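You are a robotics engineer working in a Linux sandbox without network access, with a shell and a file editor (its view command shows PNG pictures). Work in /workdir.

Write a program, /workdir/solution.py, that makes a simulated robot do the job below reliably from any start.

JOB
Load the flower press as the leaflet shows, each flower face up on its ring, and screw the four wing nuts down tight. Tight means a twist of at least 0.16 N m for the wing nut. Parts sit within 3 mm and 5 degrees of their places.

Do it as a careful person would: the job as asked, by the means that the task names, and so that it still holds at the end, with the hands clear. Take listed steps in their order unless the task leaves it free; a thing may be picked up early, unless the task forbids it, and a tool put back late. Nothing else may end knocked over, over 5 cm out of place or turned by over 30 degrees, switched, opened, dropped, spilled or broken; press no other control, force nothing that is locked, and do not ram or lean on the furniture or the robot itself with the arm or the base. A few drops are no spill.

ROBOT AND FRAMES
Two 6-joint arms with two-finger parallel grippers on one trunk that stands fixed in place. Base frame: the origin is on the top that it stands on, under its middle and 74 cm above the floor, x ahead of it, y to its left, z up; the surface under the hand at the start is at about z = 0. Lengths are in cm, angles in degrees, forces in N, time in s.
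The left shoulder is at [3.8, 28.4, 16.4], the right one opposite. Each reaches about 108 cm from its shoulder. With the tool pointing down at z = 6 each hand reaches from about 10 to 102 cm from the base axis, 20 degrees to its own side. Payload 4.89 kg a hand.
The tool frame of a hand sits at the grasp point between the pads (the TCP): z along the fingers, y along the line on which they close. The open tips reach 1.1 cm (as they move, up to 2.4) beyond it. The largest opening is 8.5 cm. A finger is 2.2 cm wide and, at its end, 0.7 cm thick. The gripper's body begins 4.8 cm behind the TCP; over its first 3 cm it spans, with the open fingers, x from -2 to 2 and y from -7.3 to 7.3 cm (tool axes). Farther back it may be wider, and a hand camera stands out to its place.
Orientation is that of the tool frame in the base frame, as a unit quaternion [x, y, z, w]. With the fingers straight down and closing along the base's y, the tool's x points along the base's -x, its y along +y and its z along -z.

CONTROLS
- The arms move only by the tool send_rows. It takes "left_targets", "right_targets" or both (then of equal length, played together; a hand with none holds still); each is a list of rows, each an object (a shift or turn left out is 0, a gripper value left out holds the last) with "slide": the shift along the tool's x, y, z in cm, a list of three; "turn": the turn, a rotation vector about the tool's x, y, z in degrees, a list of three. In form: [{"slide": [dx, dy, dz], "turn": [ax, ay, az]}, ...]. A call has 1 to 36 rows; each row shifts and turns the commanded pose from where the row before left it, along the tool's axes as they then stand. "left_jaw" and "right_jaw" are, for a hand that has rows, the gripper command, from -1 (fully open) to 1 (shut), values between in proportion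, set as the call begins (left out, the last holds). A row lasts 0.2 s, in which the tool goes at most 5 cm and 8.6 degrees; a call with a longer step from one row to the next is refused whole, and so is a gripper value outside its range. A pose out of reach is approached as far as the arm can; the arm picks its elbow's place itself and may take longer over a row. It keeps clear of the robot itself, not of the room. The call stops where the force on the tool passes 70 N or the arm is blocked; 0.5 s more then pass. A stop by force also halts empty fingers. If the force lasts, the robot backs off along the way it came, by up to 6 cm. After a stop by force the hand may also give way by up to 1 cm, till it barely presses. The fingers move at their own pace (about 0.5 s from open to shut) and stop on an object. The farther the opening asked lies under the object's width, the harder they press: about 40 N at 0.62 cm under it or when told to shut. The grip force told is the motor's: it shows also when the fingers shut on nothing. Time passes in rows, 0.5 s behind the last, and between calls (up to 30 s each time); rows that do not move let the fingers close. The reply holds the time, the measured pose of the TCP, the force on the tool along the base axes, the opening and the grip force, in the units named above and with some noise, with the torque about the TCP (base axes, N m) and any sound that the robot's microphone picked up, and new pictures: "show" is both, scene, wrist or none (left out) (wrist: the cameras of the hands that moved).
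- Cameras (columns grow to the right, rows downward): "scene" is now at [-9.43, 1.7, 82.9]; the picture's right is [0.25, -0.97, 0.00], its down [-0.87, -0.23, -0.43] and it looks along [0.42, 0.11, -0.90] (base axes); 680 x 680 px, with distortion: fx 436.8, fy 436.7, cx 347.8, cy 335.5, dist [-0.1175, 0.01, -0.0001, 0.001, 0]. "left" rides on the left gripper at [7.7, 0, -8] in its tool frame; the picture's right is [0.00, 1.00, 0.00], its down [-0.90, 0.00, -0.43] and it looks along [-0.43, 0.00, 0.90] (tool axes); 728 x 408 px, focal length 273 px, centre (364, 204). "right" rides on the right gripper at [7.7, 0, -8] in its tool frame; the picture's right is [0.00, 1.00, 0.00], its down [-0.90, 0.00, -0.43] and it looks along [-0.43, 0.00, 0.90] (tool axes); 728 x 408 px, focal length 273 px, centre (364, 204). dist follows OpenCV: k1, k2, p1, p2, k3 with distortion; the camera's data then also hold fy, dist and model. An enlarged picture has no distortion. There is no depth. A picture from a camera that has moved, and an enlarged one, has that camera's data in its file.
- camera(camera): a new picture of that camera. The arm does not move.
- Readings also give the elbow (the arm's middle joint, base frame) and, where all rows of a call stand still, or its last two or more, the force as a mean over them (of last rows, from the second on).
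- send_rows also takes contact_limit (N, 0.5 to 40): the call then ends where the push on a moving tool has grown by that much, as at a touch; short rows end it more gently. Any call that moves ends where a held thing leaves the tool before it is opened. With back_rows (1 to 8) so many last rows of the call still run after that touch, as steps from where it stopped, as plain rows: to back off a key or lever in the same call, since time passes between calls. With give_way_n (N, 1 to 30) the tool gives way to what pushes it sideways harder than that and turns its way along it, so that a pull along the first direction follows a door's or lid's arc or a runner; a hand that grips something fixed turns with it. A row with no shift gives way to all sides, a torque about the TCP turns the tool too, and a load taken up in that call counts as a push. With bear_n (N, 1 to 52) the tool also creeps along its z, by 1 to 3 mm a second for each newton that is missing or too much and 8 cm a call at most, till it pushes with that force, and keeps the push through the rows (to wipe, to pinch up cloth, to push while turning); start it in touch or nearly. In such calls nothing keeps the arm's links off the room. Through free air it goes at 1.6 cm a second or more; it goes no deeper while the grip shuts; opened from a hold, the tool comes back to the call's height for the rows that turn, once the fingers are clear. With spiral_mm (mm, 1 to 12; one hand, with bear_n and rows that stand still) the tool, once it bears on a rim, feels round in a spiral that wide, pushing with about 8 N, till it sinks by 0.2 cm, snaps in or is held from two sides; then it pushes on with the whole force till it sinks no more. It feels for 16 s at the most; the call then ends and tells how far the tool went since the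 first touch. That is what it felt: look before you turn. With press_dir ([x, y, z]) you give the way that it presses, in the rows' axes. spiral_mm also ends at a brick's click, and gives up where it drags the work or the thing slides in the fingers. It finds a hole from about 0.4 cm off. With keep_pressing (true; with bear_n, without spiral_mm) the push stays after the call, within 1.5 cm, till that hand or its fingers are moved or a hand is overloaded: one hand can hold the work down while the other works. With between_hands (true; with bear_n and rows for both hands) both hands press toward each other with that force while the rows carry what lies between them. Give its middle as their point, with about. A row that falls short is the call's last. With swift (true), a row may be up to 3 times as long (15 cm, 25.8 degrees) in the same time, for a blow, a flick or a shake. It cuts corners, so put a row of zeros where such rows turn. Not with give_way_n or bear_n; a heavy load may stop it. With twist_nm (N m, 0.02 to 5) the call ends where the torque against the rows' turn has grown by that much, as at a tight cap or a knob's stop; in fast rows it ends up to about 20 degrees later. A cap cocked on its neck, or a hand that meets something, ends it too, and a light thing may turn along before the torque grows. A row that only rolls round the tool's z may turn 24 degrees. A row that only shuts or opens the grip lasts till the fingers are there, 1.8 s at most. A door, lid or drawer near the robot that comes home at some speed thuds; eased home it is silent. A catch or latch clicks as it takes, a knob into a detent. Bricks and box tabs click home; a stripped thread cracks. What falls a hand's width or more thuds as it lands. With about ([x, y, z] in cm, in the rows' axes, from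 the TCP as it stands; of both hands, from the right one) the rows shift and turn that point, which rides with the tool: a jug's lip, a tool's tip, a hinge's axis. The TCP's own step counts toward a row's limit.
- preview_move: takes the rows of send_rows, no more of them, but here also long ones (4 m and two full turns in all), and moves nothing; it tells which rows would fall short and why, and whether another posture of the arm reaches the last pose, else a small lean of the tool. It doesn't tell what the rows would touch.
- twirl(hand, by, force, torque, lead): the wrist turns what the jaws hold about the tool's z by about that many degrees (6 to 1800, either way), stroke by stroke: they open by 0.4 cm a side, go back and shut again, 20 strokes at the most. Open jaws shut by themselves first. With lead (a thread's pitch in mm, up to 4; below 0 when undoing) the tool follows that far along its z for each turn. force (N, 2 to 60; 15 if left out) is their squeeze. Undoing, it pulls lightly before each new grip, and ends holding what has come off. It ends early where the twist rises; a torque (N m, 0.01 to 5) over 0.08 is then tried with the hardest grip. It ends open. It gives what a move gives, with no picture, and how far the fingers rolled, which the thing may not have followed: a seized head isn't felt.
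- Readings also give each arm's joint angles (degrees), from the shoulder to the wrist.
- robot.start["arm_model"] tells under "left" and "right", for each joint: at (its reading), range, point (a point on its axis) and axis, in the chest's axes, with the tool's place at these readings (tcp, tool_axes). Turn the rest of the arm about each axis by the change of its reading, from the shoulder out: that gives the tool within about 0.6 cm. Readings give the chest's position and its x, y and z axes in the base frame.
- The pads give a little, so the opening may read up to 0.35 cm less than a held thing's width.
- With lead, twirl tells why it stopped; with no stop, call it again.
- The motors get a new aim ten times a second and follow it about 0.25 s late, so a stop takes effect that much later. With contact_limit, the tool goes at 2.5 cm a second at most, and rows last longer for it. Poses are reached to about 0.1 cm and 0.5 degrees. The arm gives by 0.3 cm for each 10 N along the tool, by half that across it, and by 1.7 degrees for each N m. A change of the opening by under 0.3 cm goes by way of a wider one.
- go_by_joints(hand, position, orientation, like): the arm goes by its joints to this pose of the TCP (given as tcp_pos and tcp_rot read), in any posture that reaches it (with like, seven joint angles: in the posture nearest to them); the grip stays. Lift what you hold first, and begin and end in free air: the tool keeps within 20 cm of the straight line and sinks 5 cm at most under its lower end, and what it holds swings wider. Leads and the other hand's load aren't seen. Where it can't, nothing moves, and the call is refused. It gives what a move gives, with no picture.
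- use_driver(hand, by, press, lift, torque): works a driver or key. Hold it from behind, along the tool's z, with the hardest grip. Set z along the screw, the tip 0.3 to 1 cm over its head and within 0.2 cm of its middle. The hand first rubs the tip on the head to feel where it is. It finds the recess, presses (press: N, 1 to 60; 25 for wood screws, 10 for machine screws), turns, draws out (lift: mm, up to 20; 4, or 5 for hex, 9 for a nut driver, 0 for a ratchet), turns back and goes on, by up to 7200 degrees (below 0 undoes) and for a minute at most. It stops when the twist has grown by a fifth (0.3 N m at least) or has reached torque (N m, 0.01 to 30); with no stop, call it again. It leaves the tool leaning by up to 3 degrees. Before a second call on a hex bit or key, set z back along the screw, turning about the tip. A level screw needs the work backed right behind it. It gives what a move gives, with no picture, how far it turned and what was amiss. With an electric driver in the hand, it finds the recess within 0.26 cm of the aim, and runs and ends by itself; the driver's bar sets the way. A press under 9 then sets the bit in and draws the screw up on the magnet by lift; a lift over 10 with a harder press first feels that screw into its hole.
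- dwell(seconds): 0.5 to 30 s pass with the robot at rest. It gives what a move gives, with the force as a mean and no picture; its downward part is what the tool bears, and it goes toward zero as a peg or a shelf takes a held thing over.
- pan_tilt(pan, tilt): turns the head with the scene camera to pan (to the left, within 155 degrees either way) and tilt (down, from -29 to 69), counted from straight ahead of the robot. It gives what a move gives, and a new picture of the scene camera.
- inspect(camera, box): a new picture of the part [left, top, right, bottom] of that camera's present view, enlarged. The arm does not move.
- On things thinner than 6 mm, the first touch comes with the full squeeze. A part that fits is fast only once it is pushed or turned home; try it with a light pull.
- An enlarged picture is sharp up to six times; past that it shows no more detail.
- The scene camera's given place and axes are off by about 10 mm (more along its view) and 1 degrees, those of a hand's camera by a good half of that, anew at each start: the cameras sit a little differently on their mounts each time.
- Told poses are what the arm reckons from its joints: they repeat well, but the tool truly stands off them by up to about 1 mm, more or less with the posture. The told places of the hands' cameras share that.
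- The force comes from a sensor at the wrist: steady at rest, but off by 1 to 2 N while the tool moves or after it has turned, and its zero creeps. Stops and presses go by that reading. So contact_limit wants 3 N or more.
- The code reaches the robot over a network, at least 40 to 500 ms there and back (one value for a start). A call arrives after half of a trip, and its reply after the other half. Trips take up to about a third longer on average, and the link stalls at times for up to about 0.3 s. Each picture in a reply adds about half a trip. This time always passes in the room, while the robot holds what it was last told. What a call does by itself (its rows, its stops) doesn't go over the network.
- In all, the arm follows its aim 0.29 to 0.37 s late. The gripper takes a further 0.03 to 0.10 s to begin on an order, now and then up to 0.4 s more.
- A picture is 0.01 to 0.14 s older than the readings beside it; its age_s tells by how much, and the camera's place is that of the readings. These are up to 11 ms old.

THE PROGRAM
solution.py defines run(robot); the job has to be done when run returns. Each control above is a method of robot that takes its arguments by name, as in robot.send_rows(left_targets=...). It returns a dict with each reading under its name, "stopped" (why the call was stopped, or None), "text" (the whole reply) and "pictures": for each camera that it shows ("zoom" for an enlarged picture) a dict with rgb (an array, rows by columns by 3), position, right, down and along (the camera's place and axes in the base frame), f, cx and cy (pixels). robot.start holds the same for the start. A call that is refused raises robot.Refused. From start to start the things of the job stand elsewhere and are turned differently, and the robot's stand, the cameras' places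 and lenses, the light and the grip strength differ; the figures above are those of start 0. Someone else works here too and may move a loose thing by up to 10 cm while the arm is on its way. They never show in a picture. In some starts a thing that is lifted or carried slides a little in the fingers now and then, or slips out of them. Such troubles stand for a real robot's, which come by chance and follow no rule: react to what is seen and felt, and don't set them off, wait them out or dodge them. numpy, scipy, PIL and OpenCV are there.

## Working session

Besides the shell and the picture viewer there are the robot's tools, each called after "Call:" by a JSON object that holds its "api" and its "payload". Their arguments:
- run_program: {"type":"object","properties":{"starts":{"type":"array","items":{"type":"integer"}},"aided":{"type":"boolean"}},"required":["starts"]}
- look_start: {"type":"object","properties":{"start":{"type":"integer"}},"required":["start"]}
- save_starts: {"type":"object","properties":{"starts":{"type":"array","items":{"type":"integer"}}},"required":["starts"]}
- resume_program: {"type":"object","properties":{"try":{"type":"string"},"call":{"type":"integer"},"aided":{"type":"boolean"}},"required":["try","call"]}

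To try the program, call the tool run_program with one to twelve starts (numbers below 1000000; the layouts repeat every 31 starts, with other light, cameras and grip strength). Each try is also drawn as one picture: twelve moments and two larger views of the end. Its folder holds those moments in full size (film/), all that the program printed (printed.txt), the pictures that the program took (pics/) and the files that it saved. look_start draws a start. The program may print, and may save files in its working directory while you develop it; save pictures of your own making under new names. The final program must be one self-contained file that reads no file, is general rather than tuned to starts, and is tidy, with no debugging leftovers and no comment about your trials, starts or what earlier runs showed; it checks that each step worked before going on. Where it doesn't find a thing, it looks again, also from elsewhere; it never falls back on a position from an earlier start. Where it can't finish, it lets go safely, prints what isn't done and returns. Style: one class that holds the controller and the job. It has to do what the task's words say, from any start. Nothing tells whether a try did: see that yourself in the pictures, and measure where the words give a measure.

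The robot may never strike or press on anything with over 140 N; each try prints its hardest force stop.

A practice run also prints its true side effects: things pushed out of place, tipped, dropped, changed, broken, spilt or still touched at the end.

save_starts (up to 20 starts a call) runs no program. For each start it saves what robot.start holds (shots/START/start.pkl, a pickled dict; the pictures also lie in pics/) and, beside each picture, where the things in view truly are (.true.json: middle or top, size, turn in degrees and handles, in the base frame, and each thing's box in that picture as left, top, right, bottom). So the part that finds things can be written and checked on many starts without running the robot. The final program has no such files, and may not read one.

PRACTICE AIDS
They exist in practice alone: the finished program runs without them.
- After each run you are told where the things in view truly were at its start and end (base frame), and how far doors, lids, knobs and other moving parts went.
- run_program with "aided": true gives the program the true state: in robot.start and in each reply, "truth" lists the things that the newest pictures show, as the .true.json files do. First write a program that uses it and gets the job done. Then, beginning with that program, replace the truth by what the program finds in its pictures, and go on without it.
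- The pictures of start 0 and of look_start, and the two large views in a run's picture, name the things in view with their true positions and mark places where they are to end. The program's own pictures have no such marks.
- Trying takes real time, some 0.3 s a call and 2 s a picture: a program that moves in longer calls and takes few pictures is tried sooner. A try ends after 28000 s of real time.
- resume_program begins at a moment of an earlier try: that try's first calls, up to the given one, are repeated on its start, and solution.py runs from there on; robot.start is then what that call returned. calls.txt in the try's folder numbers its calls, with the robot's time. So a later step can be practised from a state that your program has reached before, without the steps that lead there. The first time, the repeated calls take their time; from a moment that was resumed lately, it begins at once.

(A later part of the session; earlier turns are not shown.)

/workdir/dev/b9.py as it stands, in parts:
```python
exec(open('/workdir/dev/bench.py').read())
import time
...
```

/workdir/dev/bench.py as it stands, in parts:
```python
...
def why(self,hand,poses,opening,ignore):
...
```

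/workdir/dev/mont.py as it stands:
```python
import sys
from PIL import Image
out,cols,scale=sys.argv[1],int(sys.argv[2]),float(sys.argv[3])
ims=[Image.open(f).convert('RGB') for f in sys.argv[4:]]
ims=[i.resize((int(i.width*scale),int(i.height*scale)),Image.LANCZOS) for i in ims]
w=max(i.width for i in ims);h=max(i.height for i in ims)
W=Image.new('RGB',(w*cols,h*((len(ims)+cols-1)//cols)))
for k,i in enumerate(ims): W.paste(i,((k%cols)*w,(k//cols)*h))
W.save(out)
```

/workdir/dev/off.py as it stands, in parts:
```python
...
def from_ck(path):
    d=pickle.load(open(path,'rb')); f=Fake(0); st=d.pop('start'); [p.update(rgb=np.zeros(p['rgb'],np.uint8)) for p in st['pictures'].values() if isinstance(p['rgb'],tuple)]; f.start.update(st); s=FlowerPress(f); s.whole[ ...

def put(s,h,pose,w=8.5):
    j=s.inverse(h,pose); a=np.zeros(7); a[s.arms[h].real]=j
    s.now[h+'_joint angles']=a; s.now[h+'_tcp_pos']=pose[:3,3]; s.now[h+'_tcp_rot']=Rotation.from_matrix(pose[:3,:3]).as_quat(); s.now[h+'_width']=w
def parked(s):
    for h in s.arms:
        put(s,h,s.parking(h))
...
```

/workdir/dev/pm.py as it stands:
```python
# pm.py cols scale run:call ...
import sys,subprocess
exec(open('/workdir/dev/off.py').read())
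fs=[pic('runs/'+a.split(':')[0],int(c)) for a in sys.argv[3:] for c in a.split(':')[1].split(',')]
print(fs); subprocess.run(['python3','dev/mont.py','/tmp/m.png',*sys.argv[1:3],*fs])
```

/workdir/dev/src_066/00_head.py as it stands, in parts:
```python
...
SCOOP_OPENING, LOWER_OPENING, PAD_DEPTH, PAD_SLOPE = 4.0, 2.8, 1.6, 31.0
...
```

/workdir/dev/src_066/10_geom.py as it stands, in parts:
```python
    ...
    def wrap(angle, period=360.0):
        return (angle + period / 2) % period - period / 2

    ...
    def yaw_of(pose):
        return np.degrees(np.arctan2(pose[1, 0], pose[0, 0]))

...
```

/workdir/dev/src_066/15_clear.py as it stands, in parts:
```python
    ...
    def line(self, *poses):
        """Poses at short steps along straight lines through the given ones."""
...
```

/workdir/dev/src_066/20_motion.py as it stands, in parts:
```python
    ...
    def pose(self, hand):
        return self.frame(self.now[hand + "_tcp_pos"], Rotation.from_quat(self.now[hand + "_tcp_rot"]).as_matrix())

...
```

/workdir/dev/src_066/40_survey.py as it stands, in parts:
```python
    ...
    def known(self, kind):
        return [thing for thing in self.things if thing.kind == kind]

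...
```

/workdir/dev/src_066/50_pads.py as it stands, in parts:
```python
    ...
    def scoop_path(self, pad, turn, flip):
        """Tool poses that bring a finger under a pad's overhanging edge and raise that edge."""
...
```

```bash
cd /workdir; grep -E "^#(48[5-9]|49[0-9]|55[0-9]|58[3-9]|59[0-3]) " runs/066_start22/text.txt | sed -E 's/j=\[[^]]*\]//' | cut -c1-330; python3 dev/pm.py 4 0.45 066_start22:482,490,522,554,558,586,623,669; sed -n '/pick nut left \[32.53/,$p' runs/066_start23/log.txt | grep -vE "preview|brass|stroke|held at|^  " | cut -c1-170 | tail -50
```

```text
#485 send_rows {'right_targets': 9, 'contact_limit': 5} r=[40.07, -22.17, 4.37]  w=3.08 F=[-0.7, 0.1, 0.3] right joints allow a turn about the tool's z of: [160.0, -180.0]
#486 send_rows {'right_targets': 6, 'contact_limit': 4} r=[40.04, -22.16, 3.53]  w=3.08 F=[0.6, -0.1, 0.6] right joints allow a turn about the tool's z of: [160.0, -180.0]
#487 send_rows {'right_targets': 1, 'right_jaw': 0.39294117647058824} r=[40.04, -22.16, 3.52]  w=2.6 F=[0.8, -0.5, 0.4] left_mean force: [0.56, -0.94, -0.51] | right_mean force: [0.63, -0.41, 0.36] | right joints allow a turn about the tool's z of: [160.0, -180.0]
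#488 send_rows {'right_targets': 1, 'right_jaw': 0.47058823529411764} r=[40.04, -22.17, 3.53]  w=2.36 F=[0.8, -0.5, 0.7] left_mean force: [0.55, -0.89, -0.46] | right_mean force: [0.8, -0.51, 0.45] | right joints allow a turn about the tool's z of: [160.0, -180.0]
#489 send_rows {'right_targets': 4} r=[40.02, -22.16, 4.31]  w=2.24 F=[-3.0, 0.0, 10.9] right joints allow a turn about the tool's z of: [160.0, -180.0] | stopped in row 3 (right hand): the held thing left the tool; the commanded pose is now the measured one
#490 inspect {'camera': 'right', 'box': [253, 216, 460, 333]} 3.49 times; it has an f, cx and cy of its own
#491 preview_move {'right_targets': 22} r=None j=None w=None F=None every row is in reach
#492 preview_move {'right_targets': 19} r=None j=None w=None F=None every row is in reach
#493 send_rows {'right_targets': 17} r=[40.1, 26.1, 18.46]  w=2.24 F=[0.9, 1.0, -1.0] right joints allow a turn about the tool's z of: [180.0, -160.0]
#494 inspect {'camera': 'right', 'box': [299, 37, 420, 105]} 6.00 times; it has an f, cx and cy of its own
#495 send_rows {'right_targets': 4} r=[36.73, 19.22, 11.46]  w=2.24 F=[1.3, 1.6, -0.7] right joints allow a turn about the tool's z of: [180.0, -160.0]
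#496 send_rows {'right_targets': 1, 'right_jaw': 0.5529411764705883} r=[36.72, 19.23, 11.43]  w=1.93 F=[1.0, 1.8, -0.7] left_mean force: [0.46, -0.8, -1.0] | right_mean force: [1.09, 1.7, -0.48] | right joints allow a turn about the tool's z of: [180.0, -160.0]
#497 send_rows {'right_targets': 1, 'right_jaw': 0.24705882352941178} r=[36.72, 19.23, 11.43]  w=3.25 F=[1.1, 1.7, -0.7] left_mean force: [0.45, -0.87, -1.04] | right_mean force: [1.12, 1.64, -0.58] | right joints allow a turn about the tool's z of: [180.0, -160.0]
#498 send_rows {'right_targets': 4} r=[36.74, 19.22, 15.39]  w=3.25 F=[0.8, 1.6, -1.3] right joints allow a turn about the tool's z of: [180.0, -160.0]
#499 send_rows {'right_targets': 1} r=[36.74, 19.18, 16.01]  w=3.25 F=[1.1, 1.4, -1.6] right joints allow a turn about the tool's z of: [180.0, -160.0]
#550 send_rows {'right_targets': 7, 'contact_limit': 4} r=[30.12, -22.08, 3.59]  w=3.08 F=[-0.8, 0.1, 0.0] right joints allow a turn about the tool's z of: [160.0, -190.0]
#551 send_rows {'right_targets': 1, 'right_jaw': 0.39294117647058824} r=[30.02, -22.08, 3.6]  w=2.56 F=[-0.5, 0.7, 0.2] left_mean force: [0.59, -0.84, -0.68] | right_mean force: [-0.63, 0.43, 0.07] | right joints allow a turn about the tool's z of: [160.0, -190.0]
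#552 send_rows {'right_targets': 1, 'right_jaw': 0.47058823529411764} r=[30.03, -22.08, 3.61]  w=2.4 F=[-0.3, 0.3, -0.4] left_mean force: [0.6, -0.86, -0.72] | right_mean force: [-0.44, 0.52, -0.08] | right joints allow a turn about the tool's z of: [160.0, -190.0]
#553 send_rows {'right_targets': 4} r=[30.03, -22.06, 7.59]  w=2.36 F=[-0.3, -0.2, -0.8] right joints allow a turn about the tool's z of: [160.0, -190.0]
#554 inspect {'camera': 'right', 'box': [255, 217, 461, 332]} 3.53 times; it has an f, cx and cy of its own
#555 preview_move {'right_targets': 17} r=None j=None w=None F=None every row is in reach
#556 preview_move {'right_targets': 15} r=None j=None w=None F=None every row is in reach
#557 send_rows {'right_targets': 13} r=[27.2, 13.01, 18.53]  w=2.28 F=[0.5, 1.5, -1.2] right joints allow a turn about the tool's z of: [180.0, -160.0] | heard: thud | stopped in row 13 (right hand): the held thing left the tool; the commanded pose is now the measured one
#558 inspect {'camera': 'right', 'box': [254, 218, 460, 333]} 3.53 times; it has an f, cx and cy of its own
#559 inspect {'camera': 'right', 'box': [254, 218, 460, 333]} 3.53 times; it has an f, cx and cy of its own
#583 send_rows {'right_targets': 1, 'right_jaw': 0.39294117647058824} r=[27.22, 12.59, 8.41]  w=2.6 F=[-0.2, -0.6, 0.2] left_mean force: [0.63, -0.75, -0.62] | right_mean force: [-0.2, -0.61, 1.25] | right joints allow a turn about the tool's z of: [120.0, -230.0]
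#584 send_rows {'right_targets': 1, 'right_jaw': 0.47058823529411764} r=[27.22, 12.59, 8.42]  w=2.4 F=[0.1, -0.3, 0.6] left_mean force: [0.62, -0.8, -0.6] | right_mean force: [0.06, -0.41, 0.34] | right joints allow a turn about the tool's z of: [120.0, -230.0]
#585 send_rows {'right_targets': 4} r=[27.23, 12.56, 12.43]  w=2.4 F=[0.6, -0.7, -0.5] right joints allow a turn about the tool's z of: [120.0, -230.0]
#586 inspect {'camera': 'right', 'box': [258, 209, 454, 319]} 3.71 times; it has an f, cx and cy of its own
#587 preview_move {'right_targets': 14} r=None j=None w=None F=None every row is in reach
#588 preview_move {'right_targets': 12} r=None j=None w=None F=None every row is in reach
#589 send_rows {'right_targets': 10} r=[27.04, 13.98, 18.89]  w=2.4 F=[1.1, 1.3, -1.8] right joints allow a turn about the tool's z of: [180.0, -160.0]
#590 inspect {'camera': 'right', 'box': [300, 36, 421, 104]} 6.00 times; it has an f, cx and cy of its own
#591 send_rows {'right_targets': 4} r=[24.36, 6.76, 11.44]  w=2.28 F=[0.7, 1.2, -1.3] right joints allow a turn about the tool's z of: [190.0, -160.0]
#592 send_rows {'right_targets': 1, 'right_jaw': 0.5529411764705883} r=[24.34, 6.75, 11.44]  w=1.88 F=[0.8, 1.1, -1.5] left_mean force: [0.68, -0.84, -0.67] | right_mean force: [0.84, 1.2, -1.51] | right joints allow a turn about the tool's z of: [190.0, -160.0]
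#593 send_rows {'right_targets': 1, 'right_jaw': 0.24705882352941178} r=[24.34, 6.75, 11.44]  w=3.2 F=[1.0, 1.0, -1.4] left_mean force: [0.55, -0.8, -0.65] | right_mean force: [0.81, 1.01, -1.53] | right joints allow a turn about the tool's z of: [190.0, -160.0]
['runs/066_start22/pics/526_zoom.png', 'runs/066_start22/pics/534_zoom.png', 'runs/066_start22/pics/567_zoom.png', 'runs/066_start22/pics/600_zoom.png', 'runs/066_start22/pics/605_zoom.png', 'runs/066_start22/pics/633_zoom.png', 'runs/066_start22/pics/671_zoom.png', 'runs/066_start22/pics/718_zoom.png']
[693s #498] SETBACK a nut is not where it was
[704s #510] pick nut left [ 40.48 -19.19   1.  ] nut 306.388 0 1.5 0
[709s #513] sight nut 0.918 [ 40.53 -19.41   1.  ] 130.227
[711s #516] sight nut 0.9 [ 40.51 -19.36   1.  ] 127.869
[711s #516] locate nut [ 40.53 -19.41   0.91] miss 0.012
[719s #521] gripped left [40.53, -19.42, 2.58] F [-0.7, 1.5, 3.2] T [0.0, 0.02, -0.01] w 1.56 20.2 
[721s #523] in hand nut 0.866 [-0.03  0.03  0.   -0.    0.   -0.  ]
[725s #527] tip 0.861 [0. 0. 0.]
[728s #530] in hand nut 0.859 [-0.04  0.02 -0.    0.    0.   -0.  ]
[734s #533] threaded nut 0.708
[740s #540] pick nut left [26.01 -8.89  1.  ] nut 305.721 0 0.844 0
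[744s #543] sight nut 0.907 [25.91 -8.97  1.  ] 125.19
[746s #546] sight nut 0.877 [25.91 -8.95  1.  ] 124.689
[746s #546] locate nut [25.91 -8.97  0.97] miss 0.012
[754s #551] gripped left [25.94, -8.96, 2.6] F [0.1, -0.1, 1.2] T [0.02, 0.01, 0.02] w 1.56 17.1 
[756s #553] in hand nut 0.86 [-0.04 -0.02 -0.   -0.   -0.   -0.  ]
[759s #557] tip 0.923 [0.   0.01 0.  ]
[762s #560] in hand nut 0.917 [-0.01  0.05  0.   -0.   -0.    0.  ]
[771s #566] threaded nut 0.633
[782s #575] pick nut left [  8.66 -19.23   1.  ] nut 353.869 0 1.5 90
[786s #578] sight nut 0.98 [  8.5 -19.4   1. ] 162.759
[788s #581] sight nut 0.856 [  8.51 -19.39   1.  ] 166.221
[788s #581] locate nut [  8.5  -19.4    1.01] miss 0.014
[796s #586] gripped left [8.51, -19.38, 2.63] F [-0.2, 0.1, 0.8] T [0.06, 0.02, -0.01] w 1.56 16.5 
[798s #588] in hand nut 0.837 [ 0.    0.02  0.   -0.    0.    0.  ]
[803s #592] tip 0.845 [ 0.   -0.01  0.  ]
[806s #595] in hand nut 0.848 [0.   0.02 0.   0.   0.   0.  ]
[815s #601] threaded nut 0.625
[825s #610] pick nut right [ 20.15 -34.28   1.  ] nut 28.39 -35 1.5 0
[832s #613] sight nut 0.95 [ 21.07 -34.26   1.  ] -161.579
[834s #616] sight nut 1.026 [ 21.06 -34.31   1.  ] -164.655
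[834s #616] locate nut [ 21.04 -34.29   0.9 ] miss 0.03
[846s #621] gripped right [21.86, -34.4, 2.71] F [0.0, 0.0, 0.3] T [-0.02, 0.0, -0.01] w 1.48 16.7 
[847s #623] in hand nut 1.055 [ 0.03  0.05  0.    0.    0.   -0.  ]
[851s #627] in hand nut 1.071 [-0.03  0.01 -0.    0.    0.    0.  ]
[859s #632] pick nut right [19.21 -3.61  3.56] nut 20.9 0 0.365 0
[861s #635] sight nut 1.0 [19.27 -3.55  3.56] -162.698
[864s #638] sight nut 0.931 [19.23 -3.61  3.56] -161.677
[864s #638] locate nut [19.27 -3.56  3.44] miss 0.04
[872s #643] gripped right [19.27, -3.62, 5.1] F [-0.3, -0.9, 2.8] T [0.0, 0.07, 0.01] w 1.56 18.9 
[874s #645] in hand nut 0.917 [ 0.05  0.04  0.   -0.   -0.   -0.  ]
[874s #653] SETBACK the right hand has no room at the place for a nut
[874s #654] in hand nut 0.96 [-0.03 -0.02  0.    0.    0.    0.  ]
[895s #669] SETBACK no hand has room to grip a nut
[924s #683] SETBACK no hand has room to grip a nut
[938s #694] SETBACK no hand has room to grip a nut
[953s #705] SETBACK no hand has room to grip a nut
[967s #716] Traceback (most recent call last):
RuntimeError: no hand has room to grip a nut
```

View /tmp/m.png

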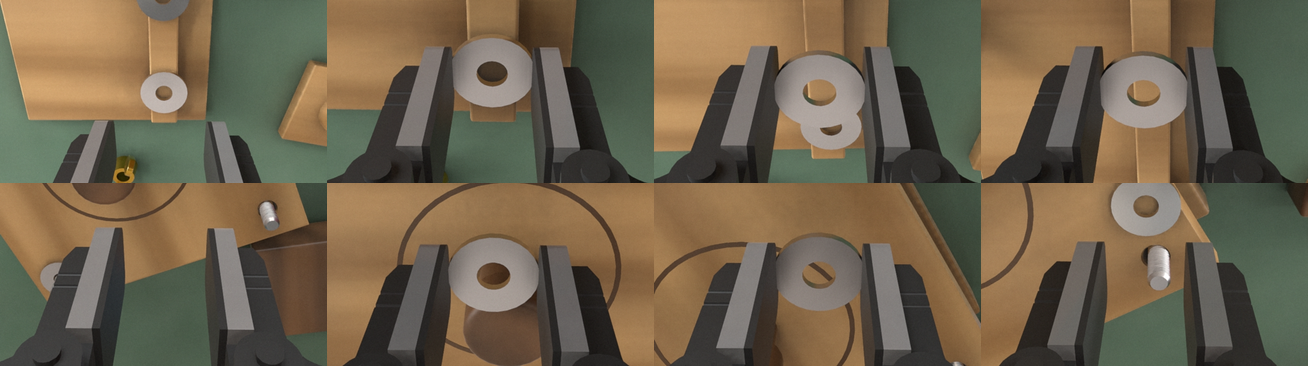

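```bash
cd /workdir; python3 dev/pm.py 2 0.8 066_start18:104,112,115,120; grep -E "^#(10[1-9]|11[0-9]|120) " runs/066_start18/text.txt | sed -E 's/j=\[[^]]*\]//; s/left_mean force.*//' | cut -c1-250; grep -h "laid pad\|grip change\|^.*plan " runs/066_start1[6-9]/log.txt | cut -c1-120
```

```text
['runs/066_start18/pics/122_zoom.png', 'runs/066_start18/pics/131_zoom.png', 'runs/066_start18/pics/135_zoom.png', 'runs/066_start18/pics/141_zoom.png']
#101 preview_move {'left_targets': 36} l=None j=None w=None F=None every row is in reach
#102 preview_move {'left_targets': 24} l=None j=None w=None F=None every row is in reach
#103 send_rows {'left_targets': 22, 'left_jaw': 0.05882352941176472} l=[43.28, 33.04, 8.73]  w=4.0 F=[5.6, 2.3, 1.9] left joints allow a turn about the tool's z of: [10.0, -330.0]
#104 inspect {'camera': 'left', 'box': [134, 76, 528, 297]} 1.85 times; it has an f, cx and cy of its own
#105 send_rows {'left_targets': 3, 'contact_limit': 10} l=[43.45, 33.18, 3.78]  w=4.0 F=[0.1, 0.0, 0.0] left joints allow a turn about the tool's z of: [10.0, -330.0]
#106 send_rows {'left_targets': 4, 'contact_limit': 8} l=[43.47, 35.84, 3.78]  w=4.0 F=[0.0, -0.5, -0.2] left joints allow a turn about the tool's z of: [10.0, -330.0]
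#107 send_rows {'left_targets': 6} l=[43.6, 37.22, 8.45]  w=4.0 F=[0.1, -0.2, -0.7] left joints allow a turn about the tool's z of: [20.0, -320.0]
#108 send_rows {'left_targets': 1, 'left_jaw': 1.0} l=[43.61, 37.22, 8.43]  w=0.72 F=[0.1, -0.4, -0.6] 
#109 send_rows {'left_targets': 3} l=[43.53, 36.27, 12.5]  w=0.68 F=[0.0, -0.4, -1.1] left joints allow a turn about the tool's z of: [20.0, -320.0]
#110 preview_move {'left_targets': 13} l=None j=None w=None F=None every row is in reach
#111 send_rows {'left_targets': 11} l=[30.46, 6.48, 17.42]  w=0.68 F=[0.2, -0.1, -0.7] left joints allow a turn about the tool's z of: [60.0, -280.0]
#112 inspect {'camera': 'scene', 'box': [290, 268, 403, 381]} 5.98 times; it has an f, cx and cy of its own
#113 send_rows {'left_targets': 3, 'contact_limit': 5} l=[30.38, 6.4, 16.17]  w=0.68 F=[0.0, -0.5, 0.0] left joints allow a turn about the tool's z of: [60.0, -280.0]
#114 send_rows {'left_targets': 9, 'contact_limit': 5} l=[30.32, 6.57, 11.68]  w=0.68 F=[0.1, -0.1, -0.4] left joints allow a turn about the tool's z of: [60.0, -280.0]
#115 inspect {'camera': 'scene', 'box': [289, 281, 402, 394]} 5.99 times; it has an f, cx and cy of its own
#116 send_rows {'left_targets': 3, 'contact_limit': 5} l=[30.38, 6.78, 10.46]  w=0.68 F=[-0.1, 0.1, -0.2] left joints allow a turn about the tool's z of: [60.0, -280.0]
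#117 send_rows {'left_targets': 1, 'left_jaw': 0.3411764705882353} l=[30.38, 6.78, 10.46]  w=2.8 F=[0.2, -0.1, -0.1] 
#118 send_rows {'left_targets': 17} l=[30.5, 3.89, 5.74]  w=2.8 F=[0.1, 0.7, -0.3] left joints allow a turn about the tool's z of: [50.0, -290.0]
#119 send_rows {'left_targets': 4} l=[30.44, 0.88, 12.84]  w=2.8 F=[-0.3, 0.2, -0.1] left joints allow a turn about the tool's z of: [50.0, -290.0]
#120 inspect {'camera': 'scene', 'box': [293, 292, 406, 405]} 5.97 times; it has an f, cx and cy of its own
[121s #101] plan 1.001 left [25.17 56.35] -1 180 -179.959
[140s #112] grip change [ 0.16 -0.12 -0.    0.   -0.    0.61]
[145s #115] grip change [-0.01  0.08 -0.    0.   -0.    0.01]
[153s #120] laid pad [ 0.21  0.06 -0.19 -0.52  0.14 -0.31]
[272s #244] plan 1.393 left [27.26 30.77] 1 180 -179.959
[292s #255] grip change [ 0.07 -0.15 -0.    0.   -0.   -0.11]
[296s #258] grip change [ 0.02  0.05 -0.    0.    0.    0.06]
[304s #263] laid pad [ 0.04  0.02 -0.11 -0.55  0.16 -0.25]
[341s #301] plan 1.069 left [49.11 42.33] 1 0 -179.959
[358s #312] grip change [ 0.02 -0.16  0.   -0.   -0.   -0.23]
[362s #315] grip change [ 0.    0.04  0.   -0.    0.    0.04]
[370s #320] laid pad [ 0.11 -0.   -0.11 -0.53  0.22 -0.06]
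[128s #101] plan 0.662 left [25.41 30.59] -1 180 -179.972
[146s #112] grip change [ 0.06  0.05 -0.   -0.    0.   -0.13]
[151s #115] grip change [ 0.03 -0.05  0.   -0.    0.   -0.02]
[160s #120] laid pad [ 0.05  0.01 -0.1   0.05  0.13 -0.15]
[286s #241] plan 1.285 left [26.17 52.63] 1 90 -179.972
[307s #252] grip change [ 0.02  0.11 -0.   -0.    0.    0.67]
[311s #255] grip change [-0.01 -0.04 -0.    0.    0.   -0.05]
[320s #260] laid pad [ 0.02 -0.   -0.09  0.06  0.15  0.56]
[370s #298] plan 0.056 right [50.96 39.22] 1 0 89.924
[390s #309] grip change [-0.22  0.03  0.   -0.    0.    0.35]
[394s #312] grip change [ 0.04  0.   -0.   -0.    0.   -0.09]
[403s #317] laid pad [-0.03 -0.17 -0.1   0.05  0.17  0.28]
[120s #101] plan 0.087 left [43.66 41.96] -1 90 90.03
[140s #112] grip change [ 0.16 -0.05  0.   -0.    0.    0.8 ]
[144s #115] grip change [-0.06  0.07 -0.   -0.   -0.    0.06]
[152s #120] laid pad [ 0.14  0.18  0.92 -5.57  5.66 -0.32]
[136s #101] plan 1.415 right [21.27 28.94] -1 180 -179.897
[158s #112] grip change [ 0.14 -0.04  0.    0.    0.   -0.19]
[162s #115] grip change [ 0.    0.03 -0.   -0.   -0.   -0.05]
[171s #120] laid pad [ 0.07  0.04 -0.24 -0.21  0.03 -0.36]
[327s #257] plan 1.25 left [36.1  56.36] 1 270 -89.962
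[348s #268] grip change [ 0.03 -0.01  0.    0.   -0.    0.11]
[352s #271] grip change [ 0.01 -0.02  0.    0.   -0.   -0.1 ]
[360s #276] laid pad [ 0.06 -0.07 -0.15 -0.23  0.03  0.07]
[413s #317] plan 1.155 left [48.83 39.29] 1 90 -179.962
[433s #328] grip change [ 0.06 -0.1  -0.   -0.    0.    0.31]
[437s #331] grip change [ 0.02  0.03 -0.   -0.    0.    0.13]
[445s #336] laid pad [ 0.2   0.02 -0.24 -0.23  0.07  0.2 ]
```

View /tmp/m.png

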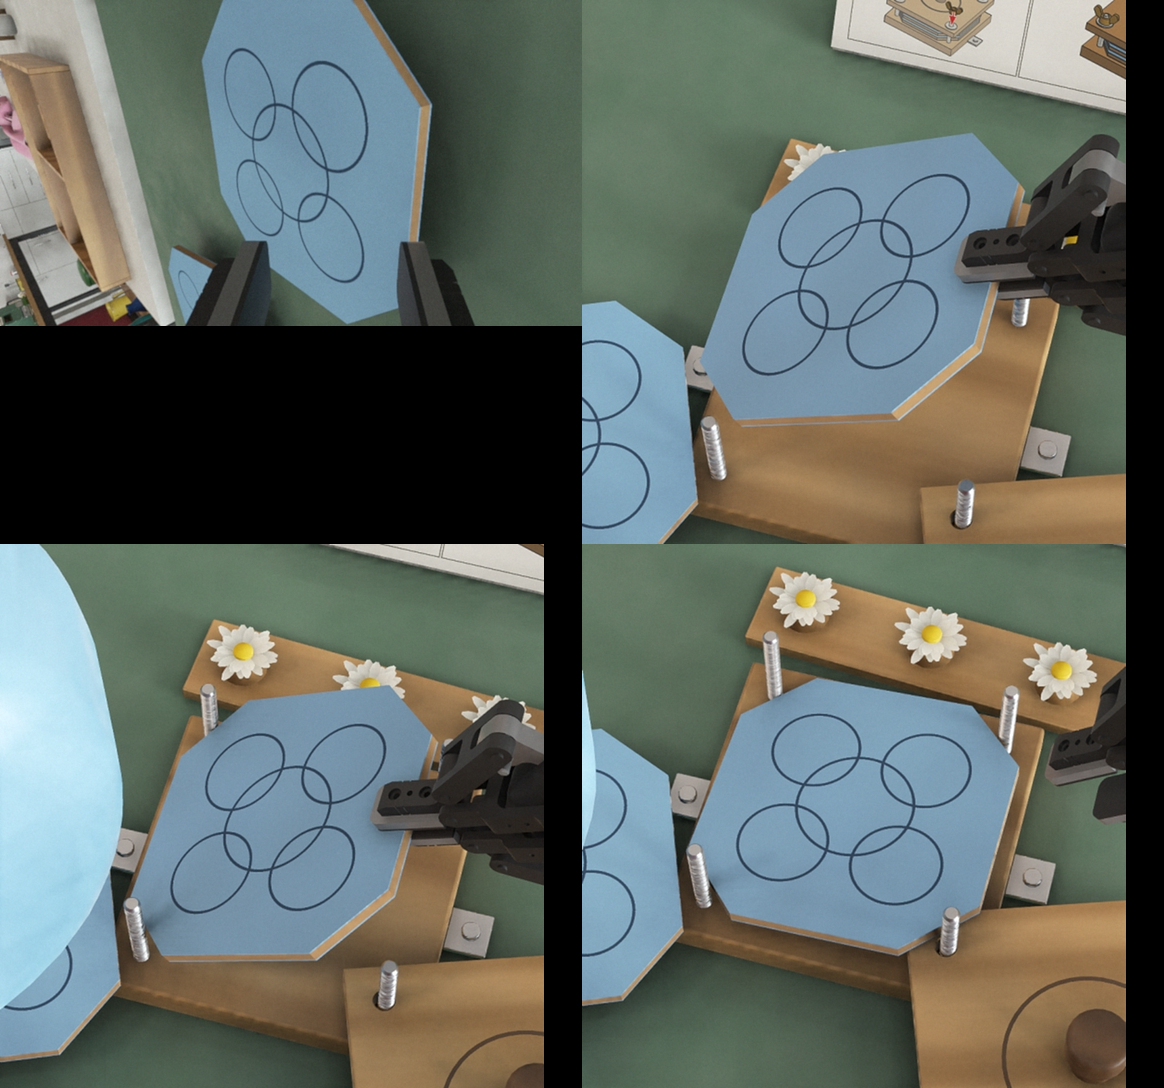

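```bash
cd /workdir; cat src/15_clear.py src/60_board.py; grep -n "def " src/10_geom.py; sed -n '/def tip_reach/,/^$/p;/def pointing_down/,/^$/p' src/*.py
```

```text
    # ----------------------------------------------------------- clearance

    def boxes(self, ignore):
        """Moves into the frames of the things' boxes, and the boxes' half sizes."""
        boxes = [(np.linalg.inv(thing.pose @ self.frame(middle)), half) for thing in self.things
                 if not any(thing is other for other in ignore) for middle, half in BOXES[thing.kind]]
        boxes.append((self.frame((0, 0, 50)), (200, 200, 50 - 3 * any(other == "table" for other in ignore))))
        return [np.array(part) for part in zip(*boxes)]

    def spheres(self, hand, joints, opening):
        """Rows of x, y, z, radius that cover the upper arm, the rest of the arm, and the hand with its load."""
        arm, moves, parts = self.arms[hand], self.link_moves(hand, joints), []
        for link, start, end, radius in arm.links:
            points = np.linspace(start, end, int(np.linalg.norm(end - start) / 3) + 2)
            parts.append(np.c_[self.apply(moves[link], points), np.full(len(points), radius)])
        half = opening / 2
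        tool = [(0, 0, -7.5, 2.8), (7.7, 0, -8.5, 2.4), (5, 0, -10.5, 2.0)]
        for side in (-1, 1):
            tool += [(0, side * (4.5 + opening / 10), -6.5, 2.0), (0, side * (half + 1.2), -3.0, 1.5),
                     (0, side * (half + 0.3), self.tip_reach(opening) - 1.2, 1.1)]
        tool = np.vstack([tool, self.load[hand]])
        tool[:, :3] = self.apply(moves[-1] @ arm.tool, tool[:, :3])
        return np.vstack(parts[:2]), np.vstack(parts[2:]), tool

    @staticmethod
    def sphere_gap(first, second):
        distance = np.linalg.norm(first[:, None, :3] - second[None, :, :3], axis=2)
        return (distance - first[:, None, 3] - second[None, :, 3]).min()

    def gauge(self, hand, opening=None, ignore=()):
        """A function that gives, for an arm's joint angles, the least gap between it and all else.

        ignore holds things to leave out; with "table" that too, and with "parked" the other arm counts as parked.
        """
        opening = self.width(hand) if opening is None else opening
        other = OTHER[hand]
        parked = any(item == "parked" for item in ignore)
        posture = self.inverse(other, self.parking(other)) if parked else self.joints(other)
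        feet = np.array([(*arm.points[0][:2], z, 6.5) for arm in self.arms.values() for z in range(1, 18, 4)])
        mast = np.vstack([np.linspace((0, 0, 10, 2.2), (-14, 0, 80, 2.2), 24), (0, 0, 1, 5.5), (0, 0, 9, 5), (-7, 0, 10, 3)])
        mast[:, :3] = self.apply(self.flat(ORIGIN, self.now["head pan, tilt"][0]), mast[:, :3])
        others = np.vstack([*self.spheres(other, posture, self.width(other)), mast])
        into, halves = self.boxes(ignore)

        def room(joints):
            upper, arm, tool = self.spheres(hand, joints, opening)
            moving, own = np.vstack([arm, tool]), np.vstack([feet, upper])
            out = np.abs(moving[:, :3] @ into[:, :3, :3].transpose(0, 2, 1) + into[:, None, :3, 3]) - halves[:, None]
            distance = np.linalg.norm(np.maximum(out, 0), axis=2) + np.minimum(out.max(axis=2), 0)
            return min(self.sphere_gap(np.vstack([upper, moving]), others) - 1.5, self.sphere_gap(arm[-12:], own) - 0.5,
                       self.sphere_gap(tool, own) - 1.8, (distance - moving[:, 3]).min())

        return room

    def postures(self, hand, poses):
        """Joint angles along a run of poses, or None if the arm can't follow them."""
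        postures = []
        for pose in poses:
            joints = self.inverse(hand, pose)
            if joints is None or (postures and np.abs(joints - postures[-1]).max() > 45):
                return None
            postures.append(joints)
        return postures

    def clearance(self, hand, poses, opening=None, ignore=(), give_up=-np.inf):
        """Least gap between the arm and all else over a run of poses; -inf if it can't follow them."""
        postures, least = self.postures(hand, poses), np.inf
        if postures is None:
            return -np.inf
        for gap in map(self.gauge(hand, opening, ignore), postures):
            least = min(least, gap)
            if least <= give_up:
                break
        return least

    def slack(self, hand, pose):
        """How far the elbow and the wrist are from their ends at a pose, on about the scale of a gap in cm."""
        joints, (low, high) = self.inverse(hand, pose), self.arms[hand].limits.T
        return min((joints[2] - low[2] - 14) / 8, (high[2] - joints[2] - 5) / 2, (high[5] - abs(joints[5]) - 6) / 10)

    def line(self, *poses):
        """Poses at short steps along straight lines through the given ones."""
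        steps = [poses[0]]
        for start, end in zip(poses, poses[1:]):
            distance, angle = self.gap(start, end)
            count = int(max(distance / 3, angle / 7)) + 1
            steps += [self.between(start, end, (i + 1) / count) for i in range(count)]
        return steps

    def joint_steps(self, hand, first, last):
        """Joint angles at short, even steps from one posture to another."""
        distance = self.gap(self.forward(hand, first), self.forward(hand, last))[0]
        return list(np.linspace(first, last, int(max(np.abs(last - first).max() / 6, distance / 3.5)) + 2))

    def sweep(self, hand, start, end, postures=None):
        """Poses from one to another through the given postures, or with all joints turning evenly."""
        first, last = self.inverse(hand, start), self.inverse(hand, end)
        if first is None or last is None:
            return [start, end]
        postures = postures or self.joint_steps(hand, first, last)
        errors = [np.linalg.inv(self.forward(hand, joints)) @ pose for joints, pose in ((first, start), (last, end))]
        return [self.forward(hand, joints) @ self.between(*errors, share)
                for joints, share in zip(postures, np.linspace(0, 1, len(postures)))]

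    def explore(self, hand, ends, roomy):
        """Postures from one end to the other, found by growing a random tree from each until they meet; or None."""
        random = np.random.default_rng(0)

        def free(joints):
            again = self.inverse(hand, self.forward(hand, joints))
            return again is not None and np.abs(again - joints).max() < 3 and roomy(joints)

        def grow(tree, target):
            branch = tree[np.argmin([np.abs(branch[-1] - target).sum() for branch in tree])]
            for joints in takewhile(free, self.joint_steps(hand, branch[-1], target)[1:]):
                branch = branch + [joints]
                tree.append(branch)
            return branch

        trees = [[[end]] for end in ends]
        for turn in range(150):
            tip = grow(trees[turn % 2], ends[0] + random.random() * (ends[1] - ends[0]) + random.normal(0, 30, 6))[-1]
            if np.allclose(grow(trees[1 - turn % 2], tip)[-1], tip):
                way = grow(trees[0], tip) + grow(trees[1], tip)[::-1]
                for _ in range(25):
                    first, last = np.sort(random.choice(len(way), 2, replace=False))
                    shortcut = self.joint_steps(hand, way[first], way[last])
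                    if len(shortcut) <= last - first and all(map(free, shortcut)):
                        way[first:last + 1] = shortcut
                return way
        return None

    def detours(self, hand, start, goal):
        """Runs of poses from start to goal, from the most direct to the highest and widest."""
        foot = self.arms[hand].points[0]
        for wide, height in sorted(product((0, 10, 20), (0, 14, 20, 27, 36)), key=sum):
            first, last = (self.shifted(pose, UP * max(0, height - pose[2, 3])) for pose in (start, goal))
            for way in (self.line, partial(self.sweep, hand)):
                middle = way(first, last)
                if wide:
                    halfway = middle[len(middle) // 2]
                    outward = (halfway[:3, 3] - foot) * (1, 1, 0)
                    halfway = self.shifted(halfway, outward * wide / np.linalg.norm(outward))
                    middle = way(first, halfway) + way(halfway, last)[1:]
                yield self.line(start, first)[:-1] + middle + self.line(last, goal)[1:]

    def routes(self, hand, start, goal, opening=None, ignore=()):
        """Clear runs of poses from start to goal: the plain ones with ample room, a winding one, then tight ones."""
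        room, ends = self.gauge(hand, opening, ignore), [self.inverse(hand, pose) for pose in (start, goal)]
        if any(end is None for end in ends):
            return
        gaps = [room(end) for end in ends]

        def free(wanted, joints):
            """Near an end that has less room than is wanted, that much will do."""
            pose = self.forward(hand, joints)
            away = [np.dot(self.gap(pose, end), (1, 1 / 8)) for end in (start, goal)]
            return room(joints) > min(wanted, *(gap - 0.3 + max(0, far - 3) / 4 for gap, far in zip(gaps, away)))

        def plain(wanted):
            for poses in self.detours(hand, start, goal):
                postures = self.postures(hand, poses)
                if postures and all(free(wanted, joints) for joints in postures):
                    yield poses

        yield from plain(1.5)
        winding = self.explore(hand, ends, partial(free, 1.5))
        if winding:
            yield self.sweep(hand, start, goal, winding)
        yield from plain(0.2)

    def in_reach(self, hand, poses):
        """Whether the robot itself finds that the arm can go through these poses from where it stands."""
        turns = [sum(np.multiply(self.gap(*pair), (1, 0.5))) for pair in zip(poses, poses[1:])]
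        kept = list(range(len(poses)))
        while len(kept) > 36:
            kept.pop(1 + int(np.argmin([sum(turns[before:after]) for before, after in zip(kept, kept[2:])])))
        rows = self.rows(self.pose(hand), [poses[index] for index in kept], np.inf, np.inf)
        try:
            text = self.call("preview_move", **{hand + "_targets": rows})["text"]
        except self.robot.Refused:
            return False
        if "fall short" in text: self.debug("preview", hand, poses[-1][:3, 3], text[28:110])
        return "fall short" not in text

    def way_to(self, hand, goal, *onward, opening=None):
        """A clear route to goal that the arm can follow, and follow on from there; or None."""
        routes = islice(self.routes(hand, self.pose(hand), goal, opening), 1 if onward else 5)
        return next((poses for poses in routes if self.in_reach(hand, poses[1:] + list(onward))), None)

    def in_view(self, hand, pose, point):
        """How far the arm at a pose stays from the head camera's line of sight to a point."""
        camera = self.whole["scene"].told[:3, 3]
        sight = np.c_[np.linspace(point, camera, 30)[4:], np.zeros(26)]
        return self.sphere_gap(sight, np.vstack(self.spheres(hand, self.inverse(hand, pose), 1.0)[:2]))

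    # ----------------------------------------------------------- top board

    def lay_board(self):
        hand = self.pick("board")
        seat = self.pad_seat(hand, 0, self.level + BOARD_THICK)
        square = self.yaw_of(seat) + self.yaw_of(self.pose(hand)) + 180 - self.yaw_of(self.pose(hand) @ self.held.pose)
        load, self.load[hand] = self.load[hand], NO_LOAD
        seat = seat @ self.flat(ORIGIN, self.best_yaw(hand, "board", seat, square + np.arange(0, 360, 90)) - square)
        self.load[hand], rise = load, BOLT_TOP - self.level
        hiding_base = self.shifted(seat, (rise + 2) * UP) @ np.linalg.inv(self.held.pose) @ self.frame((2, 0, 0))
        for offset in ((0, 0, 0), (0, 0, 0), (0.15, 0, 0), (-0.15, 0, 0), (0, 0.15, 0), (0, -0.15, 0), None):
            self.travel(hand, hiding_base)
            self.require(offset and self.still_held(hand), "the top board does not go over the bolts")
            goal = self.shifted(seat, (rise + 0.4) * UP + offset) @ np.linalg.inv(self.held.pose)
            self.move(hand, self.shifted(goal, UP), goal, step=0.7, swing=2)
            self.settle(hand, goal[:3, 3], 0.05, 4)
            short = rise + 0.4
            for push in (7, 12):
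                if short > 0.4:
                    self.slide(hand, -(short + 0.3) * UP, step=0.15, contact_limit=push)
                    short = (self.pose(hand) @ self.held.pose)[2, 3] - seat[2, 3]
                    self.debug("board short", short)
            if short <= 0.4:
                break
            self.slide(hand, (rise + 1 - short) * UP)
        self.release(hand, GRIPS["board"].width + 1.5)
        self.slide(hand, 7 * UP, step=2)
        self.level += BOARD_THICK
        self.stack.pose = self.shifted(self.stack.pose, BOARD_THICK * UP)
        self.note("lid", self.stack.pose)

4:    def frame(position=(0, 0, 0), rotation=None):
12:    def spin(axis, degrees):
16:    def apply(pose, points):
20:    def wrap(angle, period=360.0):
24:    def yaw_of(pose):
28:    def angle_about(axis, start, end):
33:    def gap(start, end):
39:    def coordinates(pose):
43:    def flat(self, position, yaw=0.0):
46:    def shifted(self, pose, shift):
49:    def pointing_down(self, position, yaw=0.0, lean=0.0):
53:    def between(self, start, end, share):
59:    def tip_reach(opening):
65:    def read_arm(self, hand):
85:    def joints(self, hand):
88:    def winding(self, hand, joints=None):
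93:    def link_moves(self, hand, joints):
101:    def forward(self, hand, joints):
104:    def inverse(self, hand, pose):
    def pointing_down(self, position, yaw=0.0, lean=0.0):
        """Tool pose with the fingers down; the camera looks toward yaw, more so with lean."""
        return self.frame(position, self.spin(UP, yaw) @ self.spin((0, 1, 0), 180 - lean))

    def tip_reach(opening):
        """How far the finger tips stand beyond the TCP."""
        return 2.4 - 0.93 * (5.715 - np.sqrt(5.715 ** 2 - (opening / 2 - 0.5) ** 2))
```

```bash
cd /workdir; grep -E "^#(58[0-5]|61[3-9]|62[0-2]|62[6-9]|630|65[1-9]|66[0-8]) " runs/066_start22/text.txt | sed -E 's/j=\[[^]]*\]//; s/left_mean force: [^|]*\|//; s/right joints allow[^]]*\]//; s/right_targets/t/; s/send_rows//' | cut -c1-250; grep -c "left the tool" runs/06[06]_start*/text.txt; grep -h "left the tool" runs/06[06]_start*/text.txt | sed -E 's/j=\[[^]]*\]//; s/left_mean force: [^|]*\|//; s/(right|left) joints allow[^]]*\]//; s/send_rows//' | cut -c1-200 | grep -v "turn\|twist" | head -40
```

```text
#580  {'t': 9, 'contact_limit': 5} r=[27.22, 12.56, 8.63]  w=3.08 F=[0.0, 0.0, -0.1] 
#581  {'t': 7, 'contact_limit': 4} r=[27.25, 12.58, 8.36]  w=3.08 F=[0.0, -0.5, 1.2]  | stopped in row 5 (right hand): the force on the tool changed by as much as was asked; the commanded pose now lies on the row's line, as far along as the tool got
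#582  {'t': 1} r=[27.24, 12.58, 8.37]  w=3.08 F=[-0.3, -0.7, 0.9] 
#583  {'t': 1, 'right_jaw': 0.39294117647058824} r=[27.22, 12.59, 8.41]  w=2.6 F=[-0.2, -0.6, 0.2]  right_mean force: [-0.2, -0.61, 1.25] | 
#584  {'t': 1, 'right_jaw': 0.47058823529411764} r=[27.22, 12.59, 8.42]  w=2.4 F=[0.1, -0.3, 0.6]  right_mean force: [0.06, -0.41, 0.34] | 
#585  {'t': 4} r=[27.23, 12.56, 12.43]  w=2.4 F=[0.6, -0.7, -0.5] 
#613  {'t': 9, 'contact_limit': 5} r=[25.09, 9.36, 8.68]  w=3.08 F=[0.3, 0.1, 0.2] 
#614  {'t': 7, 'contact_limit': 4} r=[25.07, 9.33, 8.35]  w=3.08 F=[-0.5, -0.5, 0.7]  | stopped in row 5 (right hand): the force on the tool changed by as much as was asked; the commanded pose now lies on the row's line, as far along as the tool got
#615  {'t': 1} r=[25.06, 9.34, 8.45]  w=3.08 F=[-0.5, 0.0, -0.5] 
#616  {'t': 1, 'right_jaw': 0.39294117647058824} r=[25.05, 9.35, 8.45]  w=2.6 F=[-0.2, -0.5, -0.1]  right_mean force: [-0.31, -0.21, -0.28] | 
#617  {'t': 1, 'right_jaw': 0.47058823529411764} r=[25.06, 9.35, 8.45]  w=2.28 F=[0.0, 0.0, -0.4]  right_mean force: [-0.09, -0.12, -0.44] | 
#618  {'t': 1, 'right_jaw': 0.3999999999999999} r=[25.06, 9.35, 8.45]  w=2.6 F=[0.0, -0.3, -0.6]  right_mean force: [-0.06, -0.05, -0.5] | 
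#619  {'t': 1, 'right_jaw': 0.4776470588235293} r=[25.06, 9.35, 8.45]  w=2.28 F=[0.1, -0.1, -0.4]  right_mean force: [-0.06, -0.15, -0.48] | 
#620  {'t': 1, 'right_jaw': 0.4070588235294118} r=[25.06, 9.35, 8.45]  w=2.56 F=[-0.1, 0.0, -0.3]  right_mean force: [-0.1, -0.07, -0.47] | 
#621  {'t': 1, 'right_jaw': 0.4847058823529412} r=[25.06, 9.36, 8.47]  w=2.28 F=[0.1, 0.4, -0.1]  right_mean force: [0.0, 0.19, 0.0] | 
#622  {'t': 4} r=[25.02, 9.32, 12.41]  w=2.28 F=[-0.3, 0.0, -0.4] 
#626  {'t': 3} r=[27.04, 14.04, 18.9]  w=2.28 F=[0.1, -0.1, 0.0] 
#627 inspect {'camera': 'right', 'box': [300, 35, 421, 103]} 6.00 times; it has an f, cx and cy of its own
#628  {'t': 4} r=[24.33, 6.79, 11.44]  w=2.28 F=[-0.2, 0.8, 0.2] 
#629  {'t': 1, 'right_jaw': 0.5670588235294118} r=[24.33, 6.79, 11.43]  w=1.84 F=[-0.3, 0.5, -0.3]  right_mean force: [-0.03, 0.49, -0.28] |  | stopped in row 1 (right hand): the held thing left the tool; the commanded pose is now the measured one
#630  {'t': 1, 'right_jaw': 0.5670588235294118} r=[24.33, 6.79, 11.43]  w=1.84 F=[0.1, 0.6, -0.5]  right_mean force: [0.11, 0.42, -0.49] | 
#651  {'t': 9, 'contact_limit': 5} r=[26.58, 6.04, 8.68]  w=3.16 F=[0.2, 0.2, -0.2] 
#652  {'t': 7, 'contact_limit': 4} r=[26.56, 6.05, 8.18]  w=3.16 F=[-0.2, -0.2, 1.9]  | stopped in row 7 (right hand): the force on the tool changed by as much as was asked; the commanded pose now lies on the row's line, as far along as the tool got
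#653  {'t': 1} r=[26.57, 6.06, 8.23]  w=3.16 F=[0.1, 0.2, 1.5] 
#654  {'t': 1, 'right_jaw': 0.39294117647058824} r=[26.55, 6.06, 8.24]  w=2.56 F=[0.1, -0.5, 0.9]  right_mean force: [0.19, -0.25, 1.18] | 
#655  {'t': 1, 'right_jaw': 0.47058823529411764} r=[26.55, 6.06, 8.2]  w=2.28 F=[0.3, -0.6, 1.5]  right_mean force: [0.23, -0.69, 1.5] | 
#656  {'t': 1, 'right_jaw': 0.3999999999999999} r=[26.55, 6.06, 8.25]  w=2.56 F=[0.0, -0.6, 1.1]  right_mean force: [0.1, -0.78, 1.37] | 
#657  {'t': 1, 'right_jaw': 0.4776470588235293} r=[26.55, 6.06, 8.2]  w=2.28 F=[-0.3, -0.7, 1.6]  right_mean force: [-0.16, -0.76, 1.54] | 
#658  {'t': 1, 'right_jaw': 0.4070588235294118} r=[26.54, 6.05, 8.19]  w=2.48 F=[0.1, -0.3, 1.7]  right_mean force: [-0.11, -0.51, 1.69] | 
#659  {'t': 1, 'right_jaw': 0.4847058823529412} r=[26.54, 6.05, 8.24]  w=2.2 F=[-0.2, -0.6, 1.0]  right_mean force: [0.06, -0.49, 1.1] | 
#660  {'t': 1, 'right_jaw': 0.4141176470588235} r=[26.54, 6.05, 8.19]  w=2.48 F=[-0.3, -0.4, 1.7]  right_mean force: [-0.22, -0.77, 1.65] | 
#661  {'t': 1, 'right_jaw': 0.4917647058823529} r=[26.54, 6.05, 8.24]  w=2.2 F=[-0.3, -0.3, 1.4]  right_mean force: [-0.01, -0.22, 1.45] | 
#662  {'t': 1, 'right_jaw': 0.42117647058823526} r=[26.53, 6.05, 8.2]  w=2.48 F=[-0.9, -1.1, 1.9]  right_mean force: [-0.69, -0.81, 1.65] | 
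#663  {'t': 1, 'right_jaw': 0.4988235294117648} r=[26.53, 6.05, 8.24]  w=2.2 F=[0.0, -0.2, 1.2]  right_mean force: [-0.29, -0.45, 1.19] | 
#664  {'t': 1, 'right_jaw': 0.42823529411764705} r=[26.55, 6.05, 8.23]  w=2.4 F=[-0.1, -1.4, 2.0]  right_mean force: [-0.76, -0.79, 1.8] | 
#665  {'t': 1, 'right_jaw': 0.5058823529411764} r=[26.54, 6.05, 8.23]  w=2.12 F=[-0.3, -0.8, 2.1]  right_mean force: [-0.42, -0.89, 1.84] | 
#666  {'t': 1, 'right_jaw': 0.43529411764705883} r=[26.53, 6.06, 8.23]  w=2.4 F=[0.0, -0.4, 1.3]  right_mean force: [-0.3, -0.64, 1.8] | 
#667  {'t': 1, 'right_jaw': 0.5129411764705882} r=[26.54, 6.06, 8.22]  w=2.12 F=[0.5, -1.2, 1.4]  right_mean force: [0.14, -0.99, 1.4] | 
#668  {'t': 4} r=[26.53, 6.02, 12.15]  w=2.12 F=[0.0, -0.2, -1.0] 
runs/060_start104/text.txt:0
runs/060_start135/text.txt:0
runs/060_start36/text.txt:1
runs/060_start42/text.txt:1
runs/060_start65/text.txt:0
runs/060_start67/text.txt:0
runs/060_start71/text.txt:0
runs/060_start72/text.txt:0
runs/060_start75/text.txt:1
runs/060_start94/text.txt:0
runs/066_start16/text.txt:0
runs/066_start17/text.txt:1
runs/066_start18/text.txt:0
runs/066_start19/text.txt:0
runs/066_start20/text.txt:0
runs/066_start21/text.txt:0
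runs/066_start22/text.txt:3
runs/066_start23/text.txt:0
runs/066_start24/text.txt:0
runs/066_start25/text.txt:0
#470  {'right_targets': 12, 'contact_limit': 4} r=[36.54, -3.31, 8.85]  w=1.87 F=[0.5, -0.6, -0.6]  | stopped in row 12 (right hand): the held thing left the tool; the commanded pose is now the measur
#548  {'right_targets': 4} r=[24.49, -10.37, 12.11]  w=1.87 F=[-1.0, 0.5, 0.3]  | stopped in row 4 (right hand): the held thing left the tool; the commanded pose is now the measured one
#172  {'left_targets': 4} l=[44.56, 12.13, 4.05]  w=3.9 F=[-0.1, -0.2, 0.7]  | stopped in row 1 (left hand): the held thing left the tool; the commanded pose is now the measured one
#770  {'right_targets': 1, 'right_jaw': 0.5058823529411764} r=[36.71, 19.24, 9.8]  w=2.13 F=[-3.2, -1.2, 0.7]  right_mean force: [-2.65, -1.64, 0.77] |  | stopped in row 1 (right hand): the held thing
#489  {'right_targets': 4} r=[40.02, -22.16, 4.31]  w=2.24 F=[-3.0, 0.0, 10.9]  | stopped in row 3 (right hand): the held thing left the tool; the commanded pose is now the measured one
#557  {'right_targets': 13} r=[27.2, 13.01, 18.53]  w=2.28 F=[0.5, 1.5, -1.2]  | heard: thud | stopped in row 13 (right hand): the held thing left the tool; the commanded pose is now the measured one
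#629  {'right_targets': 1, 'right_jaw': 0.5670588235294118} r=[24.33, 6.79, 11.43]  w=1.84 F=[-0.3, 0.5, -0.3]  right_mean force: [-0.03, 0.49, -0.28] |  | stopped in row 1 (right hand): the held thin
```

```bash
cd /workdir; cat > dev/o20.py <<'P'
exec(open('dev/bench.py').read())
import glob,time
s=from_ck(glob.glob('runs/066_start20/ck_s5*')[0]); parked(s); s.in_reach=lambda h,p:True
s.travel=lambda h,g,o=None: put(s,h,g)
print([(t.kind,*t.pose[:3,3].round(1).tolist(),round(s.yaw_of(t.pose))) for t in s.things])
pad=s.known('pad')[0]
for s.swing in (0,145):
  for hand in s.arms:
    for flip in (1,-1):
        for turn in (0,90,180,270):
            path=s.scoop_path(pad.pose,turn,flip)
            steps=s.line(*path[:3],*path[-2:])
            print(s.swing,hand,flip,round(s.wrap(s.yaw_of(pad.pose)+turn)),why(s,hand,steps,SCOOP_OPENING,(pad,)))
P
python3 dev/o20.py; python3 - <<'P'
from PIL import Image
a=[Image.open(f'/workdir/shots/{n}/pics/000_scene.png').convert('RGB') for n in (20,23)]
m=Image.new('RGB',(1360,680)); [m.paste(x,(680*i,0)) for i,x in enumerate(a)]; m.save('/tmp/m.png')
P
```

```text
[('pot', 58.9, 61.2, 13.0, 0), ('leaflet', 51.4, 2.6, 0.0, 0), ('wall', 70.8, 2.6, 26.7, 0), ('stack', 30.5, 13.1, 4.2, 0), ('bolts', 30.5, 13.1, 1.8, 0), ('block', 44.6, 41.6, 2.5, 68), ('block', 24.1, 51.8, 2.5, 82), ('board', 28.7, -6.9, 3.9, 11), ('washer', 37.3, -22.9, 2.0, 0), ('washer', 22.3, -24.6, 2.0, 0), ('washer', 32.4, -23.4, 2.0, 0), ('washer', 27.4, -24.1, 2.0, 0), ('nut', 12.7, -1.1, 1.0, -137), ('nut', 16.2, -34.2, 1.0, 61), ('nut', 42.6, -14.3, 1.0, 156), ('nut', 45.5, -22.3, 1.0, 58), ('pad', 14.9, 23.1, 3.0, 55)]
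0 left 1 55 (-6.7, 'mast@6/9')
0 left 1 145 (-2.1, 'stack/4@2/8')
0 left 1 -125 (-6.4, 'tool-self@6/9')
0 left 1 -35 (-99, 'ik@0')
0 left -1 55 (-6.7, 'mast@6/9')
0 left -1 145 (-2.1, 'stack/7@2/8')
0 left -1 -125 (-6.4, 'tool-self@6/9')
0 left -1 -35 (-99, 'ik@0')
0 right 1 55 (-6.9, 'mast@6/9')
0 right 1 145 (-2.1, 'stack/4@2/8')
0 right 1 -125 (-99, 'ik@0')
0 right 1 -35 (-11.3, 'other@0/9')
0 right -1 55 (-6.9, 'mast@6/9')
0 right -1 145 (-2.1, 'stack/7@2/8')
0 right -1 -125 (-99, 'ik@0')
0 right -1 -35 (-11.3, 'other@0/9')
145 left 1 55 (-6.7, 'mast@6/9')
145 left 1 145 (-2.1, 'stack/4@2/8')
145 left 1 -125 (-6.4, 'tool-self@6/9')
145 left 1 -35 (-99, 'ik@0')
145 left -1 55 (-6.7, 'mast@6/9')
145 left -1 145 (-2.1, 'stack/7@2/8')
145 left -1 -125 (-6.4, 'tool-self@6/9')
145 left -1 -35 (-99, 'ik@0')
145 right 1 55 (-6.9, 'mast@6/9')
145 right 1 145 (-2.1, 'stack/4@2/8')
145 right 1 -125 (-99, 'ik@0')
145 right 1 -35 (-6.4, 'tool-self@1/9')
145 right -1 55 (-6.9, 'mast@6/9')
145 right -1 145 (-2.1, 'stack/7@2/8')
145 right -1 -125 (-99, 'ik@0')
145 right -1 -35 (-4.5, 'mast@6/9')
```

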